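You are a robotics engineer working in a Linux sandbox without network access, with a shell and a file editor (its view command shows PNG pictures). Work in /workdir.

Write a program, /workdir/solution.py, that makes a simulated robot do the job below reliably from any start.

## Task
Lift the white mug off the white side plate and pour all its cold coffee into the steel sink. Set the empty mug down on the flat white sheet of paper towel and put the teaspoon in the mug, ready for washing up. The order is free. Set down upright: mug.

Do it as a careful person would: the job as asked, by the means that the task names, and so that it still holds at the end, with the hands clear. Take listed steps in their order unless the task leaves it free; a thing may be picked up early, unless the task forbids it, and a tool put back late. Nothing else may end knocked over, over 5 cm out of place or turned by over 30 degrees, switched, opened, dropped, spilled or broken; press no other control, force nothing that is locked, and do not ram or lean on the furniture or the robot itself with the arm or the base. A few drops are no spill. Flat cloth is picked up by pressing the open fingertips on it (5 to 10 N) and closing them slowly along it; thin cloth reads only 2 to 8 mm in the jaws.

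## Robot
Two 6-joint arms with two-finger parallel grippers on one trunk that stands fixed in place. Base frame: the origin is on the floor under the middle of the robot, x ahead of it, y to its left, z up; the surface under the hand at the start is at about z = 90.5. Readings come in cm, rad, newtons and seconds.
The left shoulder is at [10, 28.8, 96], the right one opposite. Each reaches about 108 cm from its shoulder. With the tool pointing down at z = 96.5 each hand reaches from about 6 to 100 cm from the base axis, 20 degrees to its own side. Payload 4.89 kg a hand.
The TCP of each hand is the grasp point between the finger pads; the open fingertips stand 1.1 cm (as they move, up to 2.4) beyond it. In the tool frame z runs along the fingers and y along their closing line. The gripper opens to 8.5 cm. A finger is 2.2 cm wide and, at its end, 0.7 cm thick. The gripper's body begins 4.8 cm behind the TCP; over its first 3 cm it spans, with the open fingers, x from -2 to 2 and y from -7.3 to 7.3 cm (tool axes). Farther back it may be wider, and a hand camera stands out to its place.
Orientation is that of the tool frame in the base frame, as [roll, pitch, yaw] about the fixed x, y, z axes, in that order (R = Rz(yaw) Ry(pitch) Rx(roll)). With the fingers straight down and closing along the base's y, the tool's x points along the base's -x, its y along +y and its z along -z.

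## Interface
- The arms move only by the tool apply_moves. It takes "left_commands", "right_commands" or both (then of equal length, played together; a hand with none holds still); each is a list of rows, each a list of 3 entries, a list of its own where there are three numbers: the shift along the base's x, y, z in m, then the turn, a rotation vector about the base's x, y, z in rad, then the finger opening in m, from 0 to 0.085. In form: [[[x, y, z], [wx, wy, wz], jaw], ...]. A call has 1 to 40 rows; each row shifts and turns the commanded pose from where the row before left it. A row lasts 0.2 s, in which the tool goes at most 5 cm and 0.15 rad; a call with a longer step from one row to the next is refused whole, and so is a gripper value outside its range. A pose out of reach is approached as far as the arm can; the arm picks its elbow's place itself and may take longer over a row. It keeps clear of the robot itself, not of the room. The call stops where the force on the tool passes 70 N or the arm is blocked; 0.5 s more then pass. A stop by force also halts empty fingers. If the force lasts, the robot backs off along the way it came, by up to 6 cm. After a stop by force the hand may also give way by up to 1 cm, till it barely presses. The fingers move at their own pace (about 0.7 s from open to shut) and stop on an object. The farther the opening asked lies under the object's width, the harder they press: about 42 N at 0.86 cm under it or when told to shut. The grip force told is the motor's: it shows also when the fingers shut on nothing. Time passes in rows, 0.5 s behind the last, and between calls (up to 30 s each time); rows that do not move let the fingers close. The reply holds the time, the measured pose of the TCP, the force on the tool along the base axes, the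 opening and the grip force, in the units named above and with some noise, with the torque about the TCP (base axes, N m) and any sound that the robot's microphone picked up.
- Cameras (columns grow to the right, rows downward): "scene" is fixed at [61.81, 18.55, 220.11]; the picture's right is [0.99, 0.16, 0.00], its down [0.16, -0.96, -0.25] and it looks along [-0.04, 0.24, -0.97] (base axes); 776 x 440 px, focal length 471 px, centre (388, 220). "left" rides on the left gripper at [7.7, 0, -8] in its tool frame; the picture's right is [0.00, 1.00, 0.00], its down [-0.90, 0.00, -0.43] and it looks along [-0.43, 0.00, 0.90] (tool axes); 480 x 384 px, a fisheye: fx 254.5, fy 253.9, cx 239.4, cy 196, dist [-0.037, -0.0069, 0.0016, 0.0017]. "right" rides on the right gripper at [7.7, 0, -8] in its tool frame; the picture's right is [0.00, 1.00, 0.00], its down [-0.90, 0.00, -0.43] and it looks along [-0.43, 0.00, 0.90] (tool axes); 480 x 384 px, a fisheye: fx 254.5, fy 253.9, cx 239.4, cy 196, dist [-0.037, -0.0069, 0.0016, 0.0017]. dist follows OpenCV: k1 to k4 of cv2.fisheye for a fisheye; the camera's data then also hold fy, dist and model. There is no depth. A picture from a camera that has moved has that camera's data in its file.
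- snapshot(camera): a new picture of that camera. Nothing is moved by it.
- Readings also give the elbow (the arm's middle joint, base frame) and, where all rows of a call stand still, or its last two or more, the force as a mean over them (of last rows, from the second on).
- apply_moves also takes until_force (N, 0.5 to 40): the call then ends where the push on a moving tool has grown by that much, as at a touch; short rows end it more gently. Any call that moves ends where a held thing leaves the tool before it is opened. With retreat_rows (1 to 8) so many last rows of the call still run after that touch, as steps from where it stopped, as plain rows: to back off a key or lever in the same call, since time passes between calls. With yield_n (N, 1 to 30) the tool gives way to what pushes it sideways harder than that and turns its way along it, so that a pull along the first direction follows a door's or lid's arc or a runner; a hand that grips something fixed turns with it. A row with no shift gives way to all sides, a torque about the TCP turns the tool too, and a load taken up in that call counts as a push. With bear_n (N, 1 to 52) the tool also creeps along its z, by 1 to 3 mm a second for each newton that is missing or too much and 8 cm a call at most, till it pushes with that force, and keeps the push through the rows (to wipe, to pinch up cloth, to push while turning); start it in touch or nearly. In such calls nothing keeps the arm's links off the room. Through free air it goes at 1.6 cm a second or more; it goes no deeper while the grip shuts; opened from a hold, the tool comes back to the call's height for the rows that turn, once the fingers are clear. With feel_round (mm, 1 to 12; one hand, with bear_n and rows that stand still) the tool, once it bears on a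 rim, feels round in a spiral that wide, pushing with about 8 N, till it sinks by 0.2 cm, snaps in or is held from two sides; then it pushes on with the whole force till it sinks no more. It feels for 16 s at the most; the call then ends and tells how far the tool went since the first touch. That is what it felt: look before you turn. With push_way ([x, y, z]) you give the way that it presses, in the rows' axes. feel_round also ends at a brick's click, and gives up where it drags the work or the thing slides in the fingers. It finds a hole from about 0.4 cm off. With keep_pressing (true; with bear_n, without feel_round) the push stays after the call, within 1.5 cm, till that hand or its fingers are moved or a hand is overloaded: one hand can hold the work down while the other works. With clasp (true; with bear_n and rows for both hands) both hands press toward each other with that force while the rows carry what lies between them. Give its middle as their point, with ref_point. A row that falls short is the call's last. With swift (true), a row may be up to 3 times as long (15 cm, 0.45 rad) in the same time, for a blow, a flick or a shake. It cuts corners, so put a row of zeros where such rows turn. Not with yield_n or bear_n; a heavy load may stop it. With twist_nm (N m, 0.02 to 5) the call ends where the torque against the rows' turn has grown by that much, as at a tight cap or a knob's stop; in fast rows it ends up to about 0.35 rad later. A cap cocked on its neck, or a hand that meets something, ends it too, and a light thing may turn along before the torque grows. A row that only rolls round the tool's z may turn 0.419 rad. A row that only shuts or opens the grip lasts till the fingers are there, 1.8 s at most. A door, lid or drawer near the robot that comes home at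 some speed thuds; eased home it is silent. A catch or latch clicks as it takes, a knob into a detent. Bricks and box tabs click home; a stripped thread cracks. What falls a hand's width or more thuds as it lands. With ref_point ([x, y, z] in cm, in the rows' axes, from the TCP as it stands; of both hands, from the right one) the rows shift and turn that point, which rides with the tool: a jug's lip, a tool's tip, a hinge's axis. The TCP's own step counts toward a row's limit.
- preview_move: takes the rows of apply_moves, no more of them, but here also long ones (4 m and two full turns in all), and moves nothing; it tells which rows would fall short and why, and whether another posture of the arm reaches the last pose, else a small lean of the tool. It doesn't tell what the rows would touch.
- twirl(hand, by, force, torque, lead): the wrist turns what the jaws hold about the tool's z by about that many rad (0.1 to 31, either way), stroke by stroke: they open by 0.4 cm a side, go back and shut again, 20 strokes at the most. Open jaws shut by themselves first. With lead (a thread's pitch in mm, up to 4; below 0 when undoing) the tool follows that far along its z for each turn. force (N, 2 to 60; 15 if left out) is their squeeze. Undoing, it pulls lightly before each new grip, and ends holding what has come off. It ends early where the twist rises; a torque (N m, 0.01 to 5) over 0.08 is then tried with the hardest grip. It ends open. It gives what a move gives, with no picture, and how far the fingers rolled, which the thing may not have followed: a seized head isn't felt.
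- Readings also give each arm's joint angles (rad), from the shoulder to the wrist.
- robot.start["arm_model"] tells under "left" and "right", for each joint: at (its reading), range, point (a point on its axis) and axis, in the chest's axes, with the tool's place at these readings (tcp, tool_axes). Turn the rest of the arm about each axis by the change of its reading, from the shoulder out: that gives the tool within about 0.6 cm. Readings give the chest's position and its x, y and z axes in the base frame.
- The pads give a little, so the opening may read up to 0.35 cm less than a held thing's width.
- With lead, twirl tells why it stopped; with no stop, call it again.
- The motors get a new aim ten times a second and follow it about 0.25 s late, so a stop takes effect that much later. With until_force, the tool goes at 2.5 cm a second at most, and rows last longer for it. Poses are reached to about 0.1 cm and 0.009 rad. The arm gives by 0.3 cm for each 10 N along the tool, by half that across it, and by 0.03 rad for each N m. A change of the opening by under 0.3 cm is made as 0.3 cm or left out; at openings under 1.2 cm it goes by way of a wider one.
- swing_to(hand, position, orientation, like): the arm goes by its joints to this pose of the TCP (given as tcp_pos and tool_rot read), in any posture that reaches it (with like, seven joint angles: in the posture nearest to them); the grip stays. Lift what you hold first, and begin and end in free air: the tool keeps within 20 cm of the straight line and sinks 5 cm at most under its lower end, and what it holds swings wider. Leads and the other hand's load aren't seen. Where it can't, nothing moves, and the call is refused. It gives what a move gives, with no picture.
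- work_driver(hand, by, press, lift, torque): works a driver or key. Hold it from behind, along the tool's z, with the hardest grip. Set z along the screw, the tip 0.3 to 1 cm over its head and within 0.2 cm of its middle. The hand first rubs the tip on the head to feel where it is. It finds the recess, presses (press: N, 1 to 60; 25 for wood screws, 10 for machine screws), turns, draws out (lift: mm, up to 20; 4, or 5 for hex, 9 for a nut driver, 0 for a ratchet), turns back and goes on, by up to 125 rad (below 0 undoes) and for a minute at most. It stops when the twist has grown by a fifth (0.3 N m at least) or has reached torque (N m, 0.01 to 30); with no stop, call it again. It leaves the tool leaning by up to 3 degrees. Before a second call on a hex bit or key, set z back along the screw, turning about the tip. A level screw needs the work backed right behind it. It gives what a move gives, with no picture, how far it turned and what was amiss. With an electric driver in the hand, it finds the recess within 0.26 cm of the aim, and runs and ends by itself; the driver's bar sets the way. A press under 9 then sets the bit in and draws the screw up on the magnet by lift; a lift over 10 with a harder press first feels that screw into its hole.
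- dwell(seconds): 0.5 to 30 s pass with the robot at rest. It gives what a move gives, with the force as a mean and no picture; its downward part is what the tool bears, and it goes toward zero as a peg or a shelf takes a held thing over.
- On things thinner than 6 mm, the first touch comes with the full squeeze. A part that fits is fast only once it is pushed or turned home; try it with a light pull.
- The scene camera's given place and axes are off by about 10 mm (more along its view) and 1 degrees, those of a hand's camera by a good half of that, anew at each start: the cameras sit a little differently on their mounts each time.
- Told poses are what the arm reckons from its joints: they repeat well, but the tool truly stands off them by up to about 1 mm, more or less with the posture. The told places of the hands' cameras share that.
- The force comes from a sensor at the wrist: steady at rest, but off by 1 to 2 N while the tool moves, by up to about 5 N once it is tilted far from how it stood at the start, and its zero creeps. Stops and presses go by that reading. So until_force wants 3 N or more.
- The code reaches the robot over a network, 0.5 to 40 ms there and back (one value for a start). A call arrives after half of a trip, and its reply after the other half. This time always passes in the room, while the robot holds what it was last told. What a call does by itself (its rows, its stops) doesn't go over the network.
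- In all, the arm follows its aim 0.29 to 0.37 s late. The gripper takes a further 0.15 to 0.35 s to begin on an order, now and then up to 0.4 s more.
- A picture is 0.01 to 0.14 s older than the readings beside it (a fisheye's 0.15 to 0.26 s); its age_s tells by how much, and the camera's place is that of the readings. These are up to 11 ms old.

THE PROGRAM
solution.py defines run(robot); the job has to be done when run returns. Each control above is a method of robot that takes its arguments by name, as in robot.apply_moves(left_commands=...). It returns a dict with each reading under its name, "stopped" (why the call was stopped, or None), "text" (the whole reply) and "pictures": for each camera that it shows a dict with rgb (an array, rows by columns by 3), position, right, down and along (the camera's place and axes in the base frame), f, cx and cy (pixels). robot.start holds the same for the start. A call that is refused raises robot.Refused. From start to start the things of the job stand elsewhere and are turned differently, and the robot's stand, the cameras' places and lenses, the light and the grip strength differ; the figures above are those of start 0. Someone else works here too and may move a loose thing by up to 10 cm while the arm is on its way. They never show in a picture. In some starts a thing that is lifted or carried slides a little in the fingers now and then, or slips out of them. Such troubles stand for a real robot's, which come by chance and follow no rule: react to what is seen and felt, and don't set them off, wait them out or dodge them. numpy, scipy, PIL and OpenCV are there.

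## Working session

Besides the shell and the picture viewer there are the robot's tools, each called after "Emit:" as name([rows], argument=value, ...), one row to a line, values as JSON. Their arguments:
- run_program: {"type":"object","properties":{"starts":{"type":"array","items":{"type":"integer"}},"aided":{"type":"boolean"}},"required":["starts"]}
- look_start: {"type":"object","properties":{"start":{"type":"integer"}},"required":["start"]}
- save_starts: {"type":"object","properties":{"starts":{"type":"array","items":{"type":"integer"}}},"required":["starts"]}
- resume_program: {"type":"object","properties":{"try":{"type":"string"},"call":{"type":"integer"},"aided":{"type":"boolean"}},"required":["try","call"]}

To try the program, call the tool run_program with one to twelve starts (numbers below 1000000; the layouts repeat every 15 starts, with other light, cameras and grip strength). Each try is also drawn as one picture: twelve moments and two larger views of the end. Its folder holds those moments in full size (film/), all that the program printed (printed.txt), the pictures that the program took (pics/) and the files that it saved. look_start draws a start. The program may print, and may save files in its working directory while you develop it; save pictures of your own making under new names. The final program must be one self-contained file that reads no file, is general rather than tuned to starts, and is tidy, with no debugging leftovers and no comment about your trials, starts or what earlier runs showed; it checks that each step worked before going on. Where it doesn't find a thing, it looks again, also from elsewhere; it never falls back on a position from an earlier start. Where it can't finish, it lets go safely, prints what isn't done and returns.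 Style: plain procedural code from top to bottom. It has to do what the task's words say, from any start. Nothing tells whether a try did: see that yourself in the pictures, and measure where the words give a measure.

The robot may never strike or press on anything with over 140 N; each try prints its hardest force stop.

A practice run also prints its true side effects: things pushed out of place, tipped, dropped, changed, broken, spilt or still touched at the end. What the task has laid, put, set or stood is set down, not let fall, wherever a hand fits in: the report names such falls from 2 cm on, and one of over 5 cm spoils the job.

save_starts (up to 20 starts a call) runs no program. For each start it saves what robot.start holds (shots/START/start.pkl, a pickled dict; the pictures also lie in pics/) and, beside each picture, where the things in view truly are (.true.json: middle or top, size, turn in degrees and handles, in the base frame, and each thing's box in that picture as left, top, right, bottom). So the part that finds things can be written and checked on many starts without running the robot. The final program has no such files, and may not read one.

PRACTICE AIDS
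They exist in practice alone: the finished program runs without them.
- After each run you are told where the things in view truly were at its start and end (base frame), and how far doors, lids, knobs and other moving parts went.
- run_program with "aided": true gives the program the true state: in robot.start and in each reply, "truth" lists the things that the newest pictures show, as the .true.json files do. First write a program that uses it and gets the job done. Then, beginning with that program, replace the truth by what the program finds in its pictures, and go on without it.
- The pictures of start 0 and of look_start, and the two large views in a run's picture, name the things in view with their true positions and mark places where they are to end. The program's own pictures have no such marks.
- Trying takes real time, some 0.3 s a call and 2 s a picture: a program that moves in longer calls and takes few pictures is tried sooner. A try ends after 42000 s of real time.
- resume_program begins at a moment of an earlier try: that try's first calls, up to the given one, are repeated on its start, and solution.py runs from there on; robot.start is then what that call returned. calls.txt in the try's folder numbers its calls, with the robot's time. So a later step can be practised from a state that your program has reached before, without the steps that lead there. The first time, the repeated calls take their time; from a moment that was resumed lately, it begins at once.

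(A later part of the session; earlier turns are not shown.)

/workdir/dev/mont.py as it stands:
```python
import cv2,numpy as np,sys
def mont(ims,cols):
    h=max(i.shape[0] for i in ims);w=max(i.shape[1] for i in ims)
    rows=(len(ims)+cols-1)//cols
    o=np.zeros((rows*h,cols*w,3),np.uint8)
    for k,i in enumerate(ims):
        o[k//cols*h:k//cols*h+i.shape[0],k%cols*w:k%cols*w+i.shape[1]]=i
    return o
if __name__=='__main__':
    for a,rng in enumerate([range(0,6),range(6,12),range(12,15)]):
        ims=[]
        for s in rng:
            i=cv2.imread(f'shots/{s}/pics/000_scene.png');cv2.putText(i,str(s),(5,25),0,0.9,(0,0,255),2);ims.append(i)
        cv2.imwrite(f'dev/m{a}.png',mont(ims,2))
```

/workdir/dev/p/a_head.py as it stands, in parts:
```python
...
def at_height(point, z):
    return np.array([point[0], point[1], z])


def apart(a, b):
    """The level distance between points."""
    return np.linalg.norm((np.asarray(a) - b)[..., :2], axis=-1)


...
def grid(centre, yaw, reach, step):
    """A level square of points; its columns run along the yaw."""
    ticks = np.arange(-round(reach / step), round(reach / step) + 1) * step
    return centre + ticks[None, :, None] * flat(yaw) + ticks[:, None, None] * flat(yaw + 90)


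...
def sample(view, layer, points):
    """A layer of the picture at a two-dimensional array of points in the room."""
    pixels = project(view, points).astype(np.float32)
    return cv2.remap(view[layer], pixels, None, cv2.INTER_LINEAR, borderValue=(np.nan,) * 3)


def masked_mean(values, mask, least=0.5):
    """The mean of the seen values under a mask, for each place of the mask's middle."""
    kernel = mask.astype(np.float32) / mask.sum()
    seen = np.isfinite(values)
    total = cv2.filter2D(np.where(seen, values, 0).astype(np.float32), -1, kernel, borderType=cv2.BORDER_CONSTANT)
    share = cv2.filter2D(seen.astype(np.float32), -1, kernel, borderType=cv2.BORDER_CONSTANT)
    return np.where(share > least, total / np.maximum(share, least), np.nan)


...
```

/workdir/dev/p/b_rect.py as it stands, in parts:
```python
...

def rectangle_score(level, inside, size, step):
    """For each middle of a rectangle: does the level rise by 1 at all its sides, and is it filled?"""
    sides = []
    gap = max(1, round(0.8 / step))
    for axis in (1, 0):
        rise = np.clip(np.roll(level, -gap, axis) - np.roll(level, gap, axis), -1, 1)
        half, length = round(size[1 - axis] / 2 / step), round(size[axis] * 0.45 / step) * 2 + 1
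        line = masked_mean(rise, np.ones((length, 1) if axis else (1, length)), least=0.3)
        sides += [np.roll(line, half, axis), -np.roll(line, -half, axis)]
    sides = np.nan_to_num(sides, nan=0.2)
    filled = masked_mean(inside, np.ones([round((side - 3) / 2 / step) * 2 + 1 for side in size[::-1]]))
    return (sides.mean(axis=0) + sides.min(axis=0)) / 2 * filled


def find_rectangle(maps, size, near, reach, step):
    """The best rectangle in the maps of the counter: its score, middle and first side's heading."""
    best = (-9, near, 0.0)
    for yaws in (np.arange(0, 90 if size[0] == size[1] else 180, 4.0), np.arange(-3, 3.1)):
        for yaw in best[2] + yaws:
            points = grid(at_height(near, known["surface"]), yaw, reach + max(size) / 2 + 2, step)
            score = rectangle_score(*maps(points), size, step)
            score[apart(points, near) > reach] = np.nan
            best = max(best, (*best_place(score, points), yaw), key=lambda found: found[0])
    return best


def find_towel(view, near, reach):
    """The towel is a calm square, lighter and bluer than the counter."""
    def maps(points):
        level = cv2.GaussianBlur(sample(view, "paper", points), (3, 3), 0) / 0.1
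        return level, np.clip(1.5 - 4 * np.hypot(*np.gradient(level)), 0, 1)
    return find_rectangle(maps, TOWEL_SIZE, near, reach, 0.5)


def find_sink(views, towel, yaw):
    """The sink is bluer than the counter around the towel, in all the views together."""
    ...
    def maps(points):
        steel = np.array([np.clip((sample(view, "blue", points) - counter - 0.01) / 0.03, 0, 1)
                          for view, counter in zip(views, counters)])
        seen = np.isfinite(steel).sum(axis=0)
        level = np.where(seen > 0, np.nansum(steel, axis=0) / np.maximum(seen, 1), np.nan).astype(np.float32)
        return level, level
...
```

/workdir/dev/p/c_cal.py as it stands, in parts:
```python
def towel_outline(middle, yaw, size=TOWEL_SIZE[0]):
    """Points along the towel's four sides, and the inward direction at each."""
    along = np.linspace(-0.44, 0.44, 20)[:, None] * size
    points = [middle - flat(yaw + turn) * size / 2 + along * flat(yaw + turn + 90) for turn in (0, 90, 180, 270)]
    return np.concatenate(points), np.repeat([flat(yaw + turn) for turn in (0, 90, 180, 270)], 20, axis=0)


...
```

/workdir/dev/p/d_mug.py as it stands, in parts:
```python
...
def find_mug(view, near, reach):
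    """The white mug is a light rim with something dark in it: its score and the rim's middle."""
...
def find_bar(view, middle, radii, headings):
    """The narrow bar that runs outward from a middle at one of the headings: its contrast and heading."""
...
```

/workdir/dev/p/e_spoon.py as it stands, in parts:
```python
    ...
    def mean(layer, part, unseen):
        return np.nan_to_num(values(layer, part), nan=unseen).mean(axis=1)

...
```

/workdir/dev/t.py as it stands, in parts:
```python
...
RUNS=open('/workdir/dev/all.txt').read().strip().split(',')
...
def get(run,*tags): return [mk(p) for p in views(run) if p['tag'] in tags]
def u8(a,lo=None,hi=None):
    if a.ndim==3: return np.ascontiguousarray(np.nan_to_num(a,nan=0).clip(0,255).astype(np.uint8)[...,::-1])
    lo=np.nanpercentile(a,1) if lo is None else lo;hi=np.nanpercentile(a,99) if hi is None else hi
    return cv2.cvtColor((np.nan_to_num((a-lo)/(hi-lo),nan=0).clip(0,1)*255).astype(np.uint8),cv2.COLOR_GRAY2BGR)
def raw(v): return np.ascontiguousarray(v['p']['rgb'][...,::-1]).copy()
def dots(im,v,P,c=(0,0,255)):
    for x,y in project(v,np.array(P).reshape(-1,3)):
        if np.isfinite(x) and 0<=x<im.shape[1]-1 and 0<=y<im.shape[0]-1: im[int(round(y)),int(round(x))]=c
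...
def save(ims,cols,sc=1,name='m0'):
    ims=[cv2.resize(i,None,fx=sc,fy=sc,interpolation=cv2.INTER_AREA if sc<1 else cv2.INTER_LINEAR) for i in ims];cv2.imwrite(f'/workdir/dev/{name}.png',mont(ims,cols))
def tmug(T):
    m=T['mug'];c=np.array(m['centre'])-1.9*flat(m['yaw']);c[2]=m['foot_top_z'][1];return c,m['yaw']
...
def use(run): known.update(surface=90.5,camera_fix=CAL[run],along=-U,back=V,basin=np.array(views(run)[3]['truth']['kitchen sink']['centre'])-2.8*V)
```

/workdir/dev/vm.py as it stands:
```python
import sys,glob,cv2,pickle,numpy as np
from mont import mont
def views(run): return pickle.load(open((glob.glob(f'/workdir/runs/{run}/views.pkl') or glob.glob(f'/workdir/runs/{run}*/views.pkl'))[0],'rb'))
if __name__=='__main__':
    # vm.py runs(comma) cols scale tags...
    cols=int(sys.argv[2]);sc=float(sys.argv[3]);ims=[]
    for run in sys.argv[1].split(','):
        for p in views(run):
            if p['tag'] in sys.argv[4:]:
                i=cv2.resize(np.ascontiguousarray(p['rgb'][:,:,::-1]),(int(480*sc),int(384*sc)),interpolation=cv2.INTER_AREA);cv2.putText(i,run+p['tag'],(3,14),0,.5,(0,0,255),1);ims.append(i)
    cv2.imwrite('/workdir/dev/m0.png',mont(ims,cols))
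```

Emit:
run_program(starts=[0], aided=true)

```text
start 0: the program ran to its end; ended at 0 s after 4 calls; force stops 0; side effects: none; picture: runs/010_start0/film.png
truly, at the start (base frame, cm): mug middle [85.7, 19.2, 96.4], turned -135.0 degrees; kitchen sink middle [45.3, 82.1, 70.8], turned -45.0 degrees; paper towel middle [70.7, 38.9, 90.5], its own corners [[68.8, 52.2, 90.5], [57.4, 37.0, 90.5], [72.6, 25.6, 90.5], [84.0, 40.8, 90.5]], 100% lying open; teaspoon middle [50.8, 40.7, 91.2], turned 11.0 degrees; copier copy key middle [41.0, -48.1, 110.2], slid to -0.0 (shut 0.0, open 0.2); copier scan key middle [37.9, -51.3, 110.2], slid to -0.0 (shut 0.0, open 0.2); copier clean key middle [40.2, -47.3, 107.0], slid to -0.0 (shut 0.0, open 0.2); copier stop key middle [37.0, -50.5, 107.0], slid to -0.0 (shut 0.0, open 0.2); copier lid middle [61.5, -56.4, 116.4], turned to -0.0 degrees (shut 0.0, open 43.0); copier ink door middle [30.9, -57.6, 100.9], turned to 0.0 degrees (shut 0.0, open 105.0); copier middle [57.2, -58.6, 101.9], turned -135.0 degrees; ink cartridge middle [35.7, -62.6, 100.3], turned -135.0 degrees; copier paper drawer middle [53.5, -54.9, 93.3], slid to 0.0 (shut 0.0, open 28.0); paper stack middle [56.6, -58.0, 92.9], turned -135.0 degrees
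truly, at the end (base frame, cm): mug middle [85.7, 19.2, 96.4], turned -135.0 degrees; kitchen sink middle [45.3, 82.1, 70.8], turned -45.0 degrees; paper towel middle [70.7, 38.9, 90.5], its own corners [[68.8, 52.2, 90.5], [57.4, 37.0, 90.5], [72.6, 25.6, 90.5], [84.0, 40.8, 90.5]], 100% lying open; teaspoon middle [50.8, 40.7, 91.2], turned 11.0 degrees; copier copy key middle [41.0, -48.1, 110.2], slid to -0.0 (shut 0.0, open 0.2); copier scan key middle [37.9, -51.3, 110.2], slid to -0.0 (shut 0.0, open 0.2); copier clean key middle [40.2, -47.3, 107.0], slid to -0.0 (shut 0.0, open 0.2); copier stop key middle [37.0, -50.5, 107.0], slid to -0.0 (shut 0.0, open 0.2); copier lid middle [61.5, -56.4, 116.4], turned to -0.0 degrees (shut 0.0, open 43.0); copier ink door middle [30.9, -57.6, 100.9], turned to 0.0 degrees (shut 0.0, open 105.0); copier middle [57.2, -58.6, 101.9], turned -135.0 degrees; ink cartridge middle [35.7, -62.6, 100.3], turned -135.0 degrees; copier paper drawer middle [53.5, -54.9, 93.3], slid to 0.0 (shut 0.0, open 28.0); paper stack middle [56.6, -58.0, 92.9], turned -135.0 degrees
truly, parts that move: copier copy key slides from 0 (shut) to 2 (open) mm: -0 at the start, -0 to -0 on the way, -0 at the end; copier scan key slides from 0 (shut) to 2 (open) mm: -0 at the start, -0 to -0 on the way, -0 at the end; copier clean key slides from 0 (shut) to 2 (open) mm: -0 at the start, -0 to -0 on the way, -0 at the end; copier stop key slides from 0 (shut) to 2 (open) mm: -0 at the start, -0 to -0 on the way, -0 at the end; copier lid turns from 0 (shut) to 43 (open) degrees: -0 at the start, -0 to -0 on the way, -0 at the end; copier ink door turns from 0 (shut) to 105 (open) degrees: 0 at the start, 0 to 0 on the way, 0 at the end; copier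 paper drawer slides from 0 (shut) to 280 (open) mm: 0 at the start, 0 to 0 on the way, 0 at the end
, 90.5], [68.8, 52.2, 90.5], [57.4, 37.0, 90.5]], 'top_z': 90.5, 'own_corners': [[68.8, 52.2, 90.5], [57.4, 37.0, 90.5], [72.6, 25.6, 90.5], [84.0, 40.8, 90.5]], 'lies_open': 1.0}, {'name': 'teaspoon', 'centre': [50.8, 40.7, 91.2], 'size': [14.0, 2.9, 1.4], 'yaw': 11.0, 'tilt': 0, 'foot_top_z': [90.5, 91.9], 'handles': [[48.9, 40.3, 91.2]]}, {'name': 'copier copy key', 'centre': [41.0, -48.1, 110.2], 'handles': [[40.9, -47.9, 110.3]], 'moves': 'slides', 'axis': [0.66, -0.66, -0.34], 'now': -0.0, 'shut_open': [0.0, 0.2]}, {'name': 'copier scan key', 'centre': [37.9, -51.3, 110.2], 'handles': [[37.7, -51.1, 110.3]], 'moves': 'slides', 'axis': [0.66, -0.66, -0.34], 'now': -0.0, 'shut_open': [0.0, 0.2]}, {'name': 'copier clean key', 'centre': [40.2, -47.3, 107.0], 'handles': [[40.1, -47.1, 107.1]], 'moves': 'slides', 'axis': [0.66, -0.66, -0.34], 'now': -0.0, 'shut_open': [0.0, 0.2]}, {'name': 'copier stop key', 'centre': [37.0, -50.5, 107.0], 'handles': [[36.9, -50.3, 107.1]], 'moves': 'slides', 'axis': [0.66, -0.66, -0.34], 'now': -0.0, 'shut_open': [0.0, 0.2]}, {'name': 'copier lid', 'centre': [61.5, -56.4, 116.4], 'handles': [[44.2, -45.6, 114.9]], 'moves': 'turns', 'axis': [0.71, 0.71, 0.0], 'pivot': [71.4, -72.8, 113.8], 'now': -0.0, 'shut_open': [0.0, 43.0]}, {'name': 'copier ink door', 'centre': [30.9, -57.6, 100.9], 'handles': [[32.0, -52.7, 104.0]], 'moves': 'turns', 'axis': [0.0, 0.0, 1.0], 'pivot': [25.8, -60.3, 95.5], 'now': 0.0, 'shut_open': [0.0, 105.0]}, {'name': 'copier', 'centre': [57.2, -58.6, 101.9], 'size': [47.0, 41.3, 22.8], 'yaw': -135.0, 'tilt': 0, 'foot_top_z': [90.5, 113.3]}, {'name': 'ink cartridge', 'centre': [35.7, -62.6, 100.3], 'size': [2.8, 8.0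, 7.5], 'yaw': -135.0, 'tilt': 0, 'foot_top_z': [96.5, 104.0]}, {'name': 'copier paper drawer', 'centre': [53.5, -54.9, 93.3], 'handles': [[43.3, -44.7, 95.0]], 'moves': 'slides', 'axis': [-0.71, 0.71, 0.0], 'now': 0.0, 'shut_open': [0.0, 28.0]}, {'name': 'paper stack', 'centre': [56.6, -58.0, 92.9], 'size': [21.6, 27.9, 1.1], 'yaw': -135.0, 'tilt': 0, 'foot_top_z': [92.4, 93.5]}], 'pictures': {}}
['stopped', 'text', 'time_s', 'left_tcp_pos', 'left_tool_rot', 'left_contact_force', 'left_torque', 'left_gripper_width', 'left_grasp_force', 'left_joint angles', 'left_elbow', 'right_tcp_pos', 'right_tool_rot', 'right_contact_force', 'right_torque', 'right_gripper_width', 'right_grasp_force', 'right_joint angles', 'right_elbow', 'chest position', 'chest axes', 'truth', 'pictures', 'arm_model']
```

```bash
cd /workdir; cut -c1-620 runs/010_start0/printed.txt
```

```text
{'stopped': None, 'text': 'every row is in reach', 'every row is in reach': '', 'truth': [{'name': 'mug', 'centre': [85.7, 19.2, 96.4], 'size': [11.7, 7.8, 10.5], 'yaw': -135.0, 'tilt': 0, 'foot_top_z': [91.1, 101.6], 'handles': [[82.0, 15.6, 97.1]]}, {'name': 'kitchen sink', 'centre': [45.3, 82.1, 70.8], 'size': [54.4, 48.2, 39.8], 'yaw': -45.0, 'tilt': 0, 'foot_top_z': [50.9, 90.7]}, {'name': 'paper towel', 'centre': [70.7, 38.9, 90.5], 'corners': [[72.6, 25.6, 90.5], [84.0, 40.8, 90.5], [68.8, 52.2, 90.5], [57.4, 37.0, 90.5]], 'top_z': 90.5, 'own_corners': [[68.8, 52.2, 90.5], [57.4, 37.0, 90.5], [72.6, 25.6, 
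{'stopped': None, 'text': 'left hand would fall short: row 3 (row 3: joint 6 at its end (1 is at the shoulder); short by 0.1 cm and 1.082 rad; another posture of the arm reaches the last pose)', 'left hand would fall short': 'row 3 (row 3: joint 6 at its end (1 is at the shoulder); short by 0.1 cm and 1.082 rad; another posture of the arm reaches the last pose)', 'truth': [{'name': 'mug', 'centre': [85.7, 19.2, 96.4], 'size': [11.7, 7.8, 10.5], 'yaw': -135.0, 'tilt': 0, 'foot_top_z': [91.1, 101.6], 'handles': [[82.0, 15.6, 97.1]]}, {'name': 'kitchen sink', 'centre': [45.3, 82.1, 70.8], 'size': [54.4, 48.2, 39.8],
{'stopped': None, 'text': 'left hand would fall short: row 2 (row 2: joint 3 at its end (1 is at the shoulder); short by 33.4 cm and 0.0 rad; no clear posture reaches the last pose from here)', 'left hand would fall short': 'row 2 (row 2: joint 3 at its end (1 is at the shoulder); short by 33.4 cm and 0.0 rad; no clear posture reaches the last pose from here)', 'truth': [{'name': 'mug', 'centre': [85.7, 19.2, 96.4], 'size': [11.7, 7.8, 10.5], 'yaw': -135.0, 'tilt': 0, 'foot_top_z': [91.1, 101.6], 'handles': [[82.0, 15.6, 97.1]]}, {'name': 'kitchen sink', 'centre': [45.3, 82.1, 70.8], 'size': [54.4, 48.2, 39.8], '
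{'stopped': None, 'text': 'every row is in reach', 'every row is in reach': '', 'truth': [{'name': 'mug', 'centre': [85.7, 19.2, 96.4], 'size': [11.7, 7.8, 10.5], 'yaw': -135.0, 'tilt': 0, 'foot_top_z': [91.1, 101.6], 'handles': [[82.0, 15.6, 97.1]]}, {'name': 'kitchen sink', 'centre': [45.3, 82.1, 70.8], 'size': [54.4, 48.2, 39.8], 'yaw': -45.0, 'tilt': 0, 'foot_top_z': [50.9, 90.7]}, {'name': 'paper towel', 'centre': [70.7, 38.9, 90.5], 'corners': [[72.6, 25.6, 90.5], [84.0, 40.8, 90.5], [68.8, 52.2, 90.5], [57.4, 37.0, 90.5]], 'top_z': 90.5, 'own_corners': [[68.8, 52.2, 90.5], [57.4, 37.0, 90.5], [72.6, 25.6, 
['stopped', 'text', 'time_s', 'left_tcp_pos', 'left_tool_rot', 'left_contact_force', 'left_torque', 'left_gripper_width', 'left_grasp_force', 'left_joint angles', 'left_elbow', 'right_tcp_pos', 'right_tool_rot', 'right_contact_force', 'right_torque', 'right_gripper_width', 'right_grasp_force', 'right_joint angles', 'right_elbow', 'chest position', 'chest axes', 'truth', 'pictures', 'arm_model']
```

```bash
cd /workdir/dev; python - <<'E'
s=open('p/b_rect.py').read()
a=s.index('def rectangle_score');b=s.index('def find_rectangle')
s=s[:a]+'''def rectangle_score(level, inside, size, step):
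    """For each middle of a rectangle: does the level rise by 1 at all its sides, into what belongs inside?"""
    sides = []
    gap, inward = round(0.8 / step), round(2 / step)
    for axis in (1, 0):
        rise = np.clip(np.roll(level, -gap, axis) - np.roll(level, gap, axis), -1, 1)
        half, length = round(size[1 - axis] / 2 / step), round(size[axis] * 0.42 / step) * 2 + 1
        for sign in (1, -1):
            edge = sign * rise * np.roll(inside, -sign * inward, axis)
            line = masked_mean(edge, np.ones((length, 1) if axis else (1, length)), least=0.3)
            sides.append(np.nan_to_num(np.roll(line, sign * half, axis)))
    return (np.mean(sides, axis=0) + np.min(sides, axis=0)) / 2


'''+s[b:]
s=s.replace("reach + max(size) / 2 + 2, step)","reach + max(size) / 2 + 3, step)")
open('p/b_rect.py','w').write(s)
E
cat > x1.py <<'E'
exec(open('t.py').read())
for run in RUNS:
  use(run);o2=[]
  T=views(run)[3]['truth'];tw=np.array(T['paper towel']['centre'])
  for v in get(run,'start_left','start_scene','sink'):
    s,c,y=find_towel(v,np.array([50,35,0.]),65);o2.append(f"{s:.2f} {apart(c,tw):4.1f}")
  s,k,ky=find_sink(get(run,'tw0','tw1','tw2','start_left'),tw,53);o2.append(f"S {s:.2f} {apart(k,T['kitchen sink']['centre']):.1f} {ky:.0f}")
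  for v in get(run,'set0','end0'):
    m,y=tmug(v['p']['truth']);s,c=find_mug(v,m,14);b,h=find_bar(v,c,np.r_[4.3:5.4:.1],y+np.r_[30:331:3]);ts,tc,ty=find_towel(v,m,14);o2.append(f"b{b:.2f} {h:3.0f} t{ts:.2f} {apart(tc,v['p']['truth']['paper towel']['centre']):.1f}")
  print(run[9:].ljust(2),' | '.join(o2))
E
python x1.py
```

```text
0  1.00  2.3 | 1.00  0.3 | 0.41  1.6 | S 0.17 32.6 57 | b0.02  92 t0.73 0.9 | b0.16 353 t0.75 0.9
1  1.00  4.9 | 1.00  0.2 | 0.35 82.6 | S 0.22 1.2 138
2  0.85  3.0 | 0.78  0.4 | 0.38  0.4 | S 0.22 0.5 139 | b0.03 177 t0.74 0.9 | b0.38 357 t0.71 0.9
3  0.95  0.6 | 0.89  0.6 | 0.37 34.1 | S 0.16 0.8 135 | b0.11 326 t0.59 0.9 | b0.34   2 t0.62 0.8
4  1.00  1.7 | 1.00  0.3 | 0.44  2.6 | S 0.38 0.8 135 | b0.02 255 t0.68 0.8 | b0.36   0 t0.70 1.2
5  1.00  1.5 | 1.00  0.4 | 0.32 62.7 | S 0.30 0.7 135 | b0.07 333 t0.61 0.9 | b0.38   0 t0.53 11.4
6  1.00  0.7 | 1.00  0.3 | 0.47 83.1 | S 0.29 0.7 137 | b0.06 319 t0.68 0.8 | b0.39 359 t0.66 0.9
7  1.00  2.0 | 1.00  0.3 | 0.33 82.8 | S 0.35 0.5 136 | b0.03 320 t0.56 0.5 | b0.38 359 t0.48 0.7
8  0.98  2.6 | 0.58  1.0 | 0.38  1.1 | S 0.34 0.6 135 | b0.01  24 t0.79 0.9 | b0.40 357 t0.66 0.5
9  1.00  2.4 | 1.00  0.7 | 0.41  2.3 | S 0.29 0.5 135 | b0.01  36 t0.75 0.7 | b0.37   0 t0.75 0.7
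10 0.94  0.7 | 0.76  1.0 | 0.36 34.8 | S 0.36 0.3 136 | b0.07 335 t0.73 0.6 | b0.35 359 t0.71 0.7
11 1.00  1.3 | 1.00  0.3 | 0.32 83.0 | S 0.29 0.3 136 | b0.07 332 t0.75 0.7 | b0.40 359 t0.76 1.1
12 0.99  2.9 | 0.31 44.7 | 0.30 82.9 | S 0.38 0.7 135 | b0.06 335 t0.68 0.8 | b0.37   2 t0.69 0.8
13 1.00  0.9 | 1.00  0.3 | 0.33 40.3 | S 0.29 0.7 136 | b0.05 325 t0.78 0.6 | b0.39 358 t0.74 0.9
14 1.00  0.8 | 0.99  0.3 | 0.31 86.9 | S 0.31 0.2 136 | b0.07 323 t0.62 1.1 | b0.33 358 t0.63 1.2
```

```bash
cd /workdir/dev; cat > x2.py <<'E'
exec(open('t.py').read())
ims=[]
for run in ['008_start5','008_start7']:
  use(run)
  for v in get(run,'end0'):
    m,y=tmug(v['p']['truth']);ts,tc,ty=find_towel(v,m,14)
    im=raw(v);dots(im,v,towel_outline(tc,ty)[0]);ims.append(im)
    P=grid(at_height(m,90.5),-45,24,.125)[::-1]
    ims.append(u8(sample(v,'paper',P)));b=sample(v,'blue',P);k=np.nanmedian(b);ims.append(u8(b,k-.1,k+.1))
save(ims,3,1)
E
python x2.py
```

```text
(no output)
```

View /workdir/dev/m0.png

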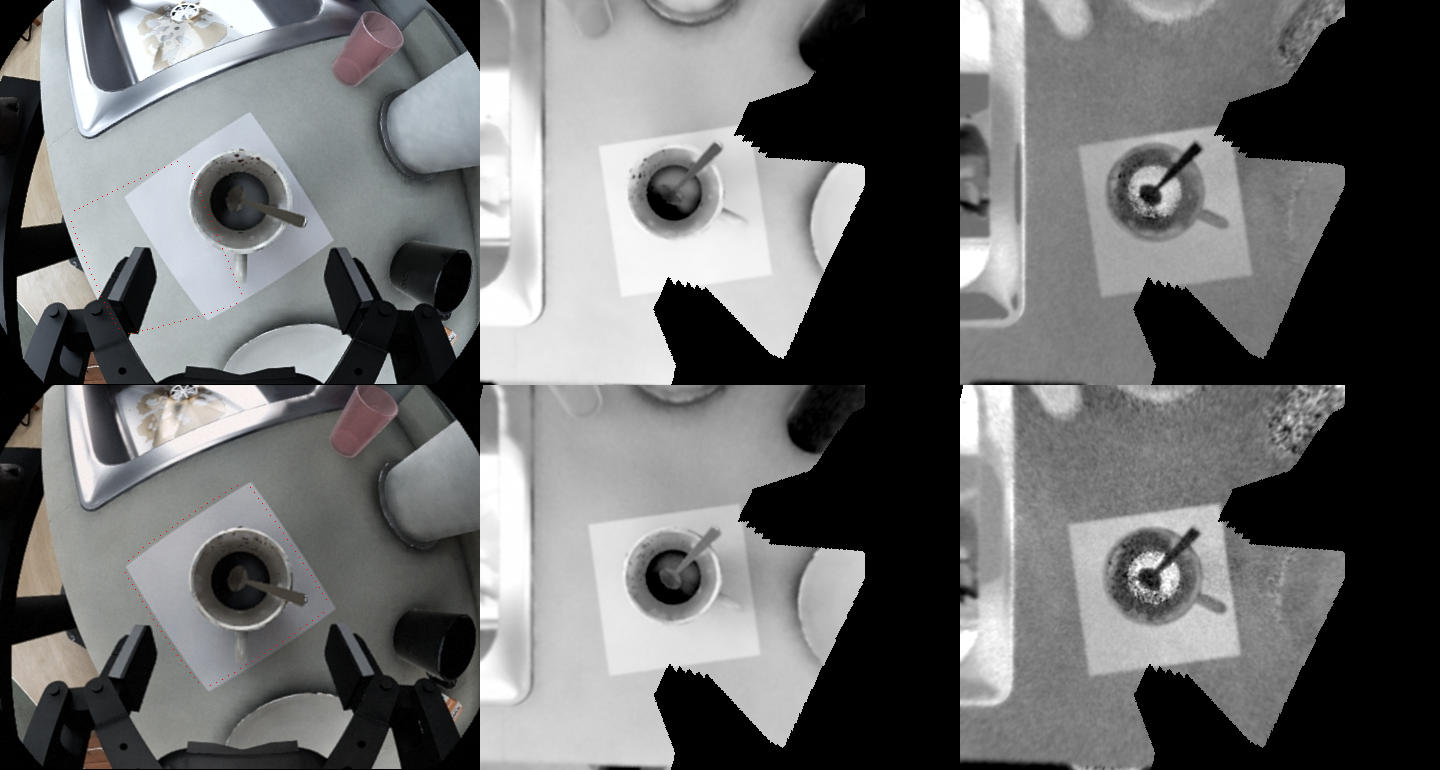

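```bash
cd /workdir/dev; python - <<'E'
s=open('p/b_rect.py').read()
a=s.index('def rectangle_score');b=s.index('def find_rectangle')
s=s[:a]+'''def rectangle_score(level, inside, size, step):
    """For each middle of a rectangle: does the level rise by 1 at all its sides, and is it filled?"""
    sides = []
    gap = round(0.8 / step)
    for axis in (1, 0):
        rise = np.clip(np.roll(level, -gap, axis) - np.roll(level, gap, axis), -1, 1)
        half, length = round(size[1 - axis] / 2 / step), round(size[axis] * 0.45 / step) * 2 + 1
        line = masked_mean(rise, np.ones((length, 1) if axis else (1, length)))
        sides += [np.roll(line, half, axis), -np.roll(line, -half, axis)]
    sides = np.nan_to_num(sides)
    filled = masked_mean(inside, np.ones([round((side - 3) / 2 / step) * 2 + 1 for side in size[::-1]]))
    return cv2.GaussianBlur((sides.mean(axis=0) + sides.min(axis=0)) / 2 * np.nan_to_num(filled), (0, 0), 0.4 / step)


'''+s[b:]
s=s.replace('''def find_towel(view, near, reach):
    """The towel is a calm square, lighter and bluer than the counter."""''','''def find_towel(view, near, reach, mug=None):
    """The towel is a calm square, lighter and bluer than the counter; a mug seen from above hides part of it."""''')
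s=s.replace('''        return level, np.clip(1.5''','''        if mug is not None:
            level[apart(points, mug) < 6.3] = np.nan
        return level, np.clip(1.5''')
open('p/b_rect.py','w').write(s)
s=open('p/a_head.py').read()
s=s.replace("def masked_mean(values, mask, least=0.5):","def masked_mean(values, mask):").replace("np.where(share > least, total / np.maximum(share, least), np.nan)","np.where(share > 0.3, total / np.maximum(share, 0.3), np.nan)")
open('p/a_head.py','w').write(s)
E
sed -i 's/find_towel(v,m,14)/find_towel(v,m,14,m)/' x1.py; python x1.py
```

```text
0  0.98  2.1 | 0.98  0.3 | 0.41  2.5 | S 0.16 0.5 136 | b0.02  92 t0.73 0.2 | b0.16 353 t0.70 0.2
1  0.98  4.9 | 0.98  0.5 | 0.31 82.8 | S 0.20 0.3 136
2  0.90  3.4 | 0.72  0.4 | 0.37  0.1 | S 0.20 0.8 136 | b0.03 177 t0.73 0.1 | b0.38 357 t0.72 0.5
3  0.96  0.2 | 0.89  0.3 | 0.35 33.4 | S 0.16 0.8 135 | b0.11 326 t0.81 0.2 | b0.34   2 t0.76 0.1
4  0.98  1.7 | 0.99  0.2 | 0.42  3.3 | S 0.34 0.8 135 | b0.02 255 t0.75 0.2 | b0.36   0 t0.70 0.2
5  0.98  1.8 | 0.98  0.4 | 0.35 33.2 | S 0.27 0.8 135 | b0.07 333 t0.75 0.5 | b0.38   0 t0.75 0.0
6  0.98  1.2 | 0.98  0.3 | 0.46 83.0 | S 0.22 0.7 136 | b0.06 319 t0.81 0.3 | b0.39 359 t0.76 0.1
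7  0.98  1.9 | 0.98  0.3 | 0.33 83.0 | S 0.31 0.5 136 | b0.03 320 t0.71 0.2 | b0.38 359 t0.67 0.1
8  0.91  2.1 | 0.53  1.4 | 0.37  0.5 | S 0.28 0.3 136 | b0.01  24 t0.76 0.3 | b0.40 357 t0.69 0.3
9  0.97  2.4 | 0.98  0.3 | 0.41  2.1 | S 0.23 0.5 135 | b0.01  36 t0.77 0.1 | b0.37   0 t0.74 0.1
10 0.88  0.6 | 0.64  0.9 | 0.36 35.1 | S 0.30 0.3 136 | b0.07 335 t0.81 0.4 | b0.35 359 t0.77 0.1
11 0.98  1.3 | 0.98  0.3 | 0.29 83.0 | S 0.26 0.3 136 | b0.07 332 t0.84 0.4 | b0.40 359 t0.80 0.0
12 0.97  2.6 | 0.27 52.3 | 0.34 33.5 | S 0.32 0.7 135 | b0.06 335 t0.78 0.2 | b0.37   2 t0.75 0.3
13 0.97  0.9 | 0.98  0.2 | 0.37 33.4 | S 0.24 0.7 136 | b0.05 325 t0.82 0.4 | b0.39 358 t0.76 0.2
14 0.99  0.6 | 0.88  0.3 | 0.36 33.8 | S 0.27 0.2 136 | b0.07 323 t0.78 0.1 | b0.33 358 t0.74 0.1
```

```bash
cd /workdir/dev; cat > x2.py <<'E'
exec(open('t.py').read())
ims=[]
def fr(maps,size,near,reach,step):
    P=grid(at_height(near-25*U+8*V,90.5),-45,48,.4);l,_=maps(P);l=np.where(np.isnan(l),-.3,l);ims.append(u8(l[::-1],-.3,1))
    P=grid(at_height(near-25*U+8*V,90.5),-45,48,.8);s=rectangle_score(*maps(P),size,.8);ims.append(cv2.resize(u8(s[::-1],0,.4),None,fx=2,fy=2))
find_rectangle=fr
for run in RUNS[:9]:
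  use(run);tw=np.array(views(run)[3]['truth']['paper towel']['centre'])
  find_sink(get(run,'tw0','tw1','tw2','start_left'),tw,53)
save(ims,6,1)
E
python x2.py
```

```text
(no output)
```

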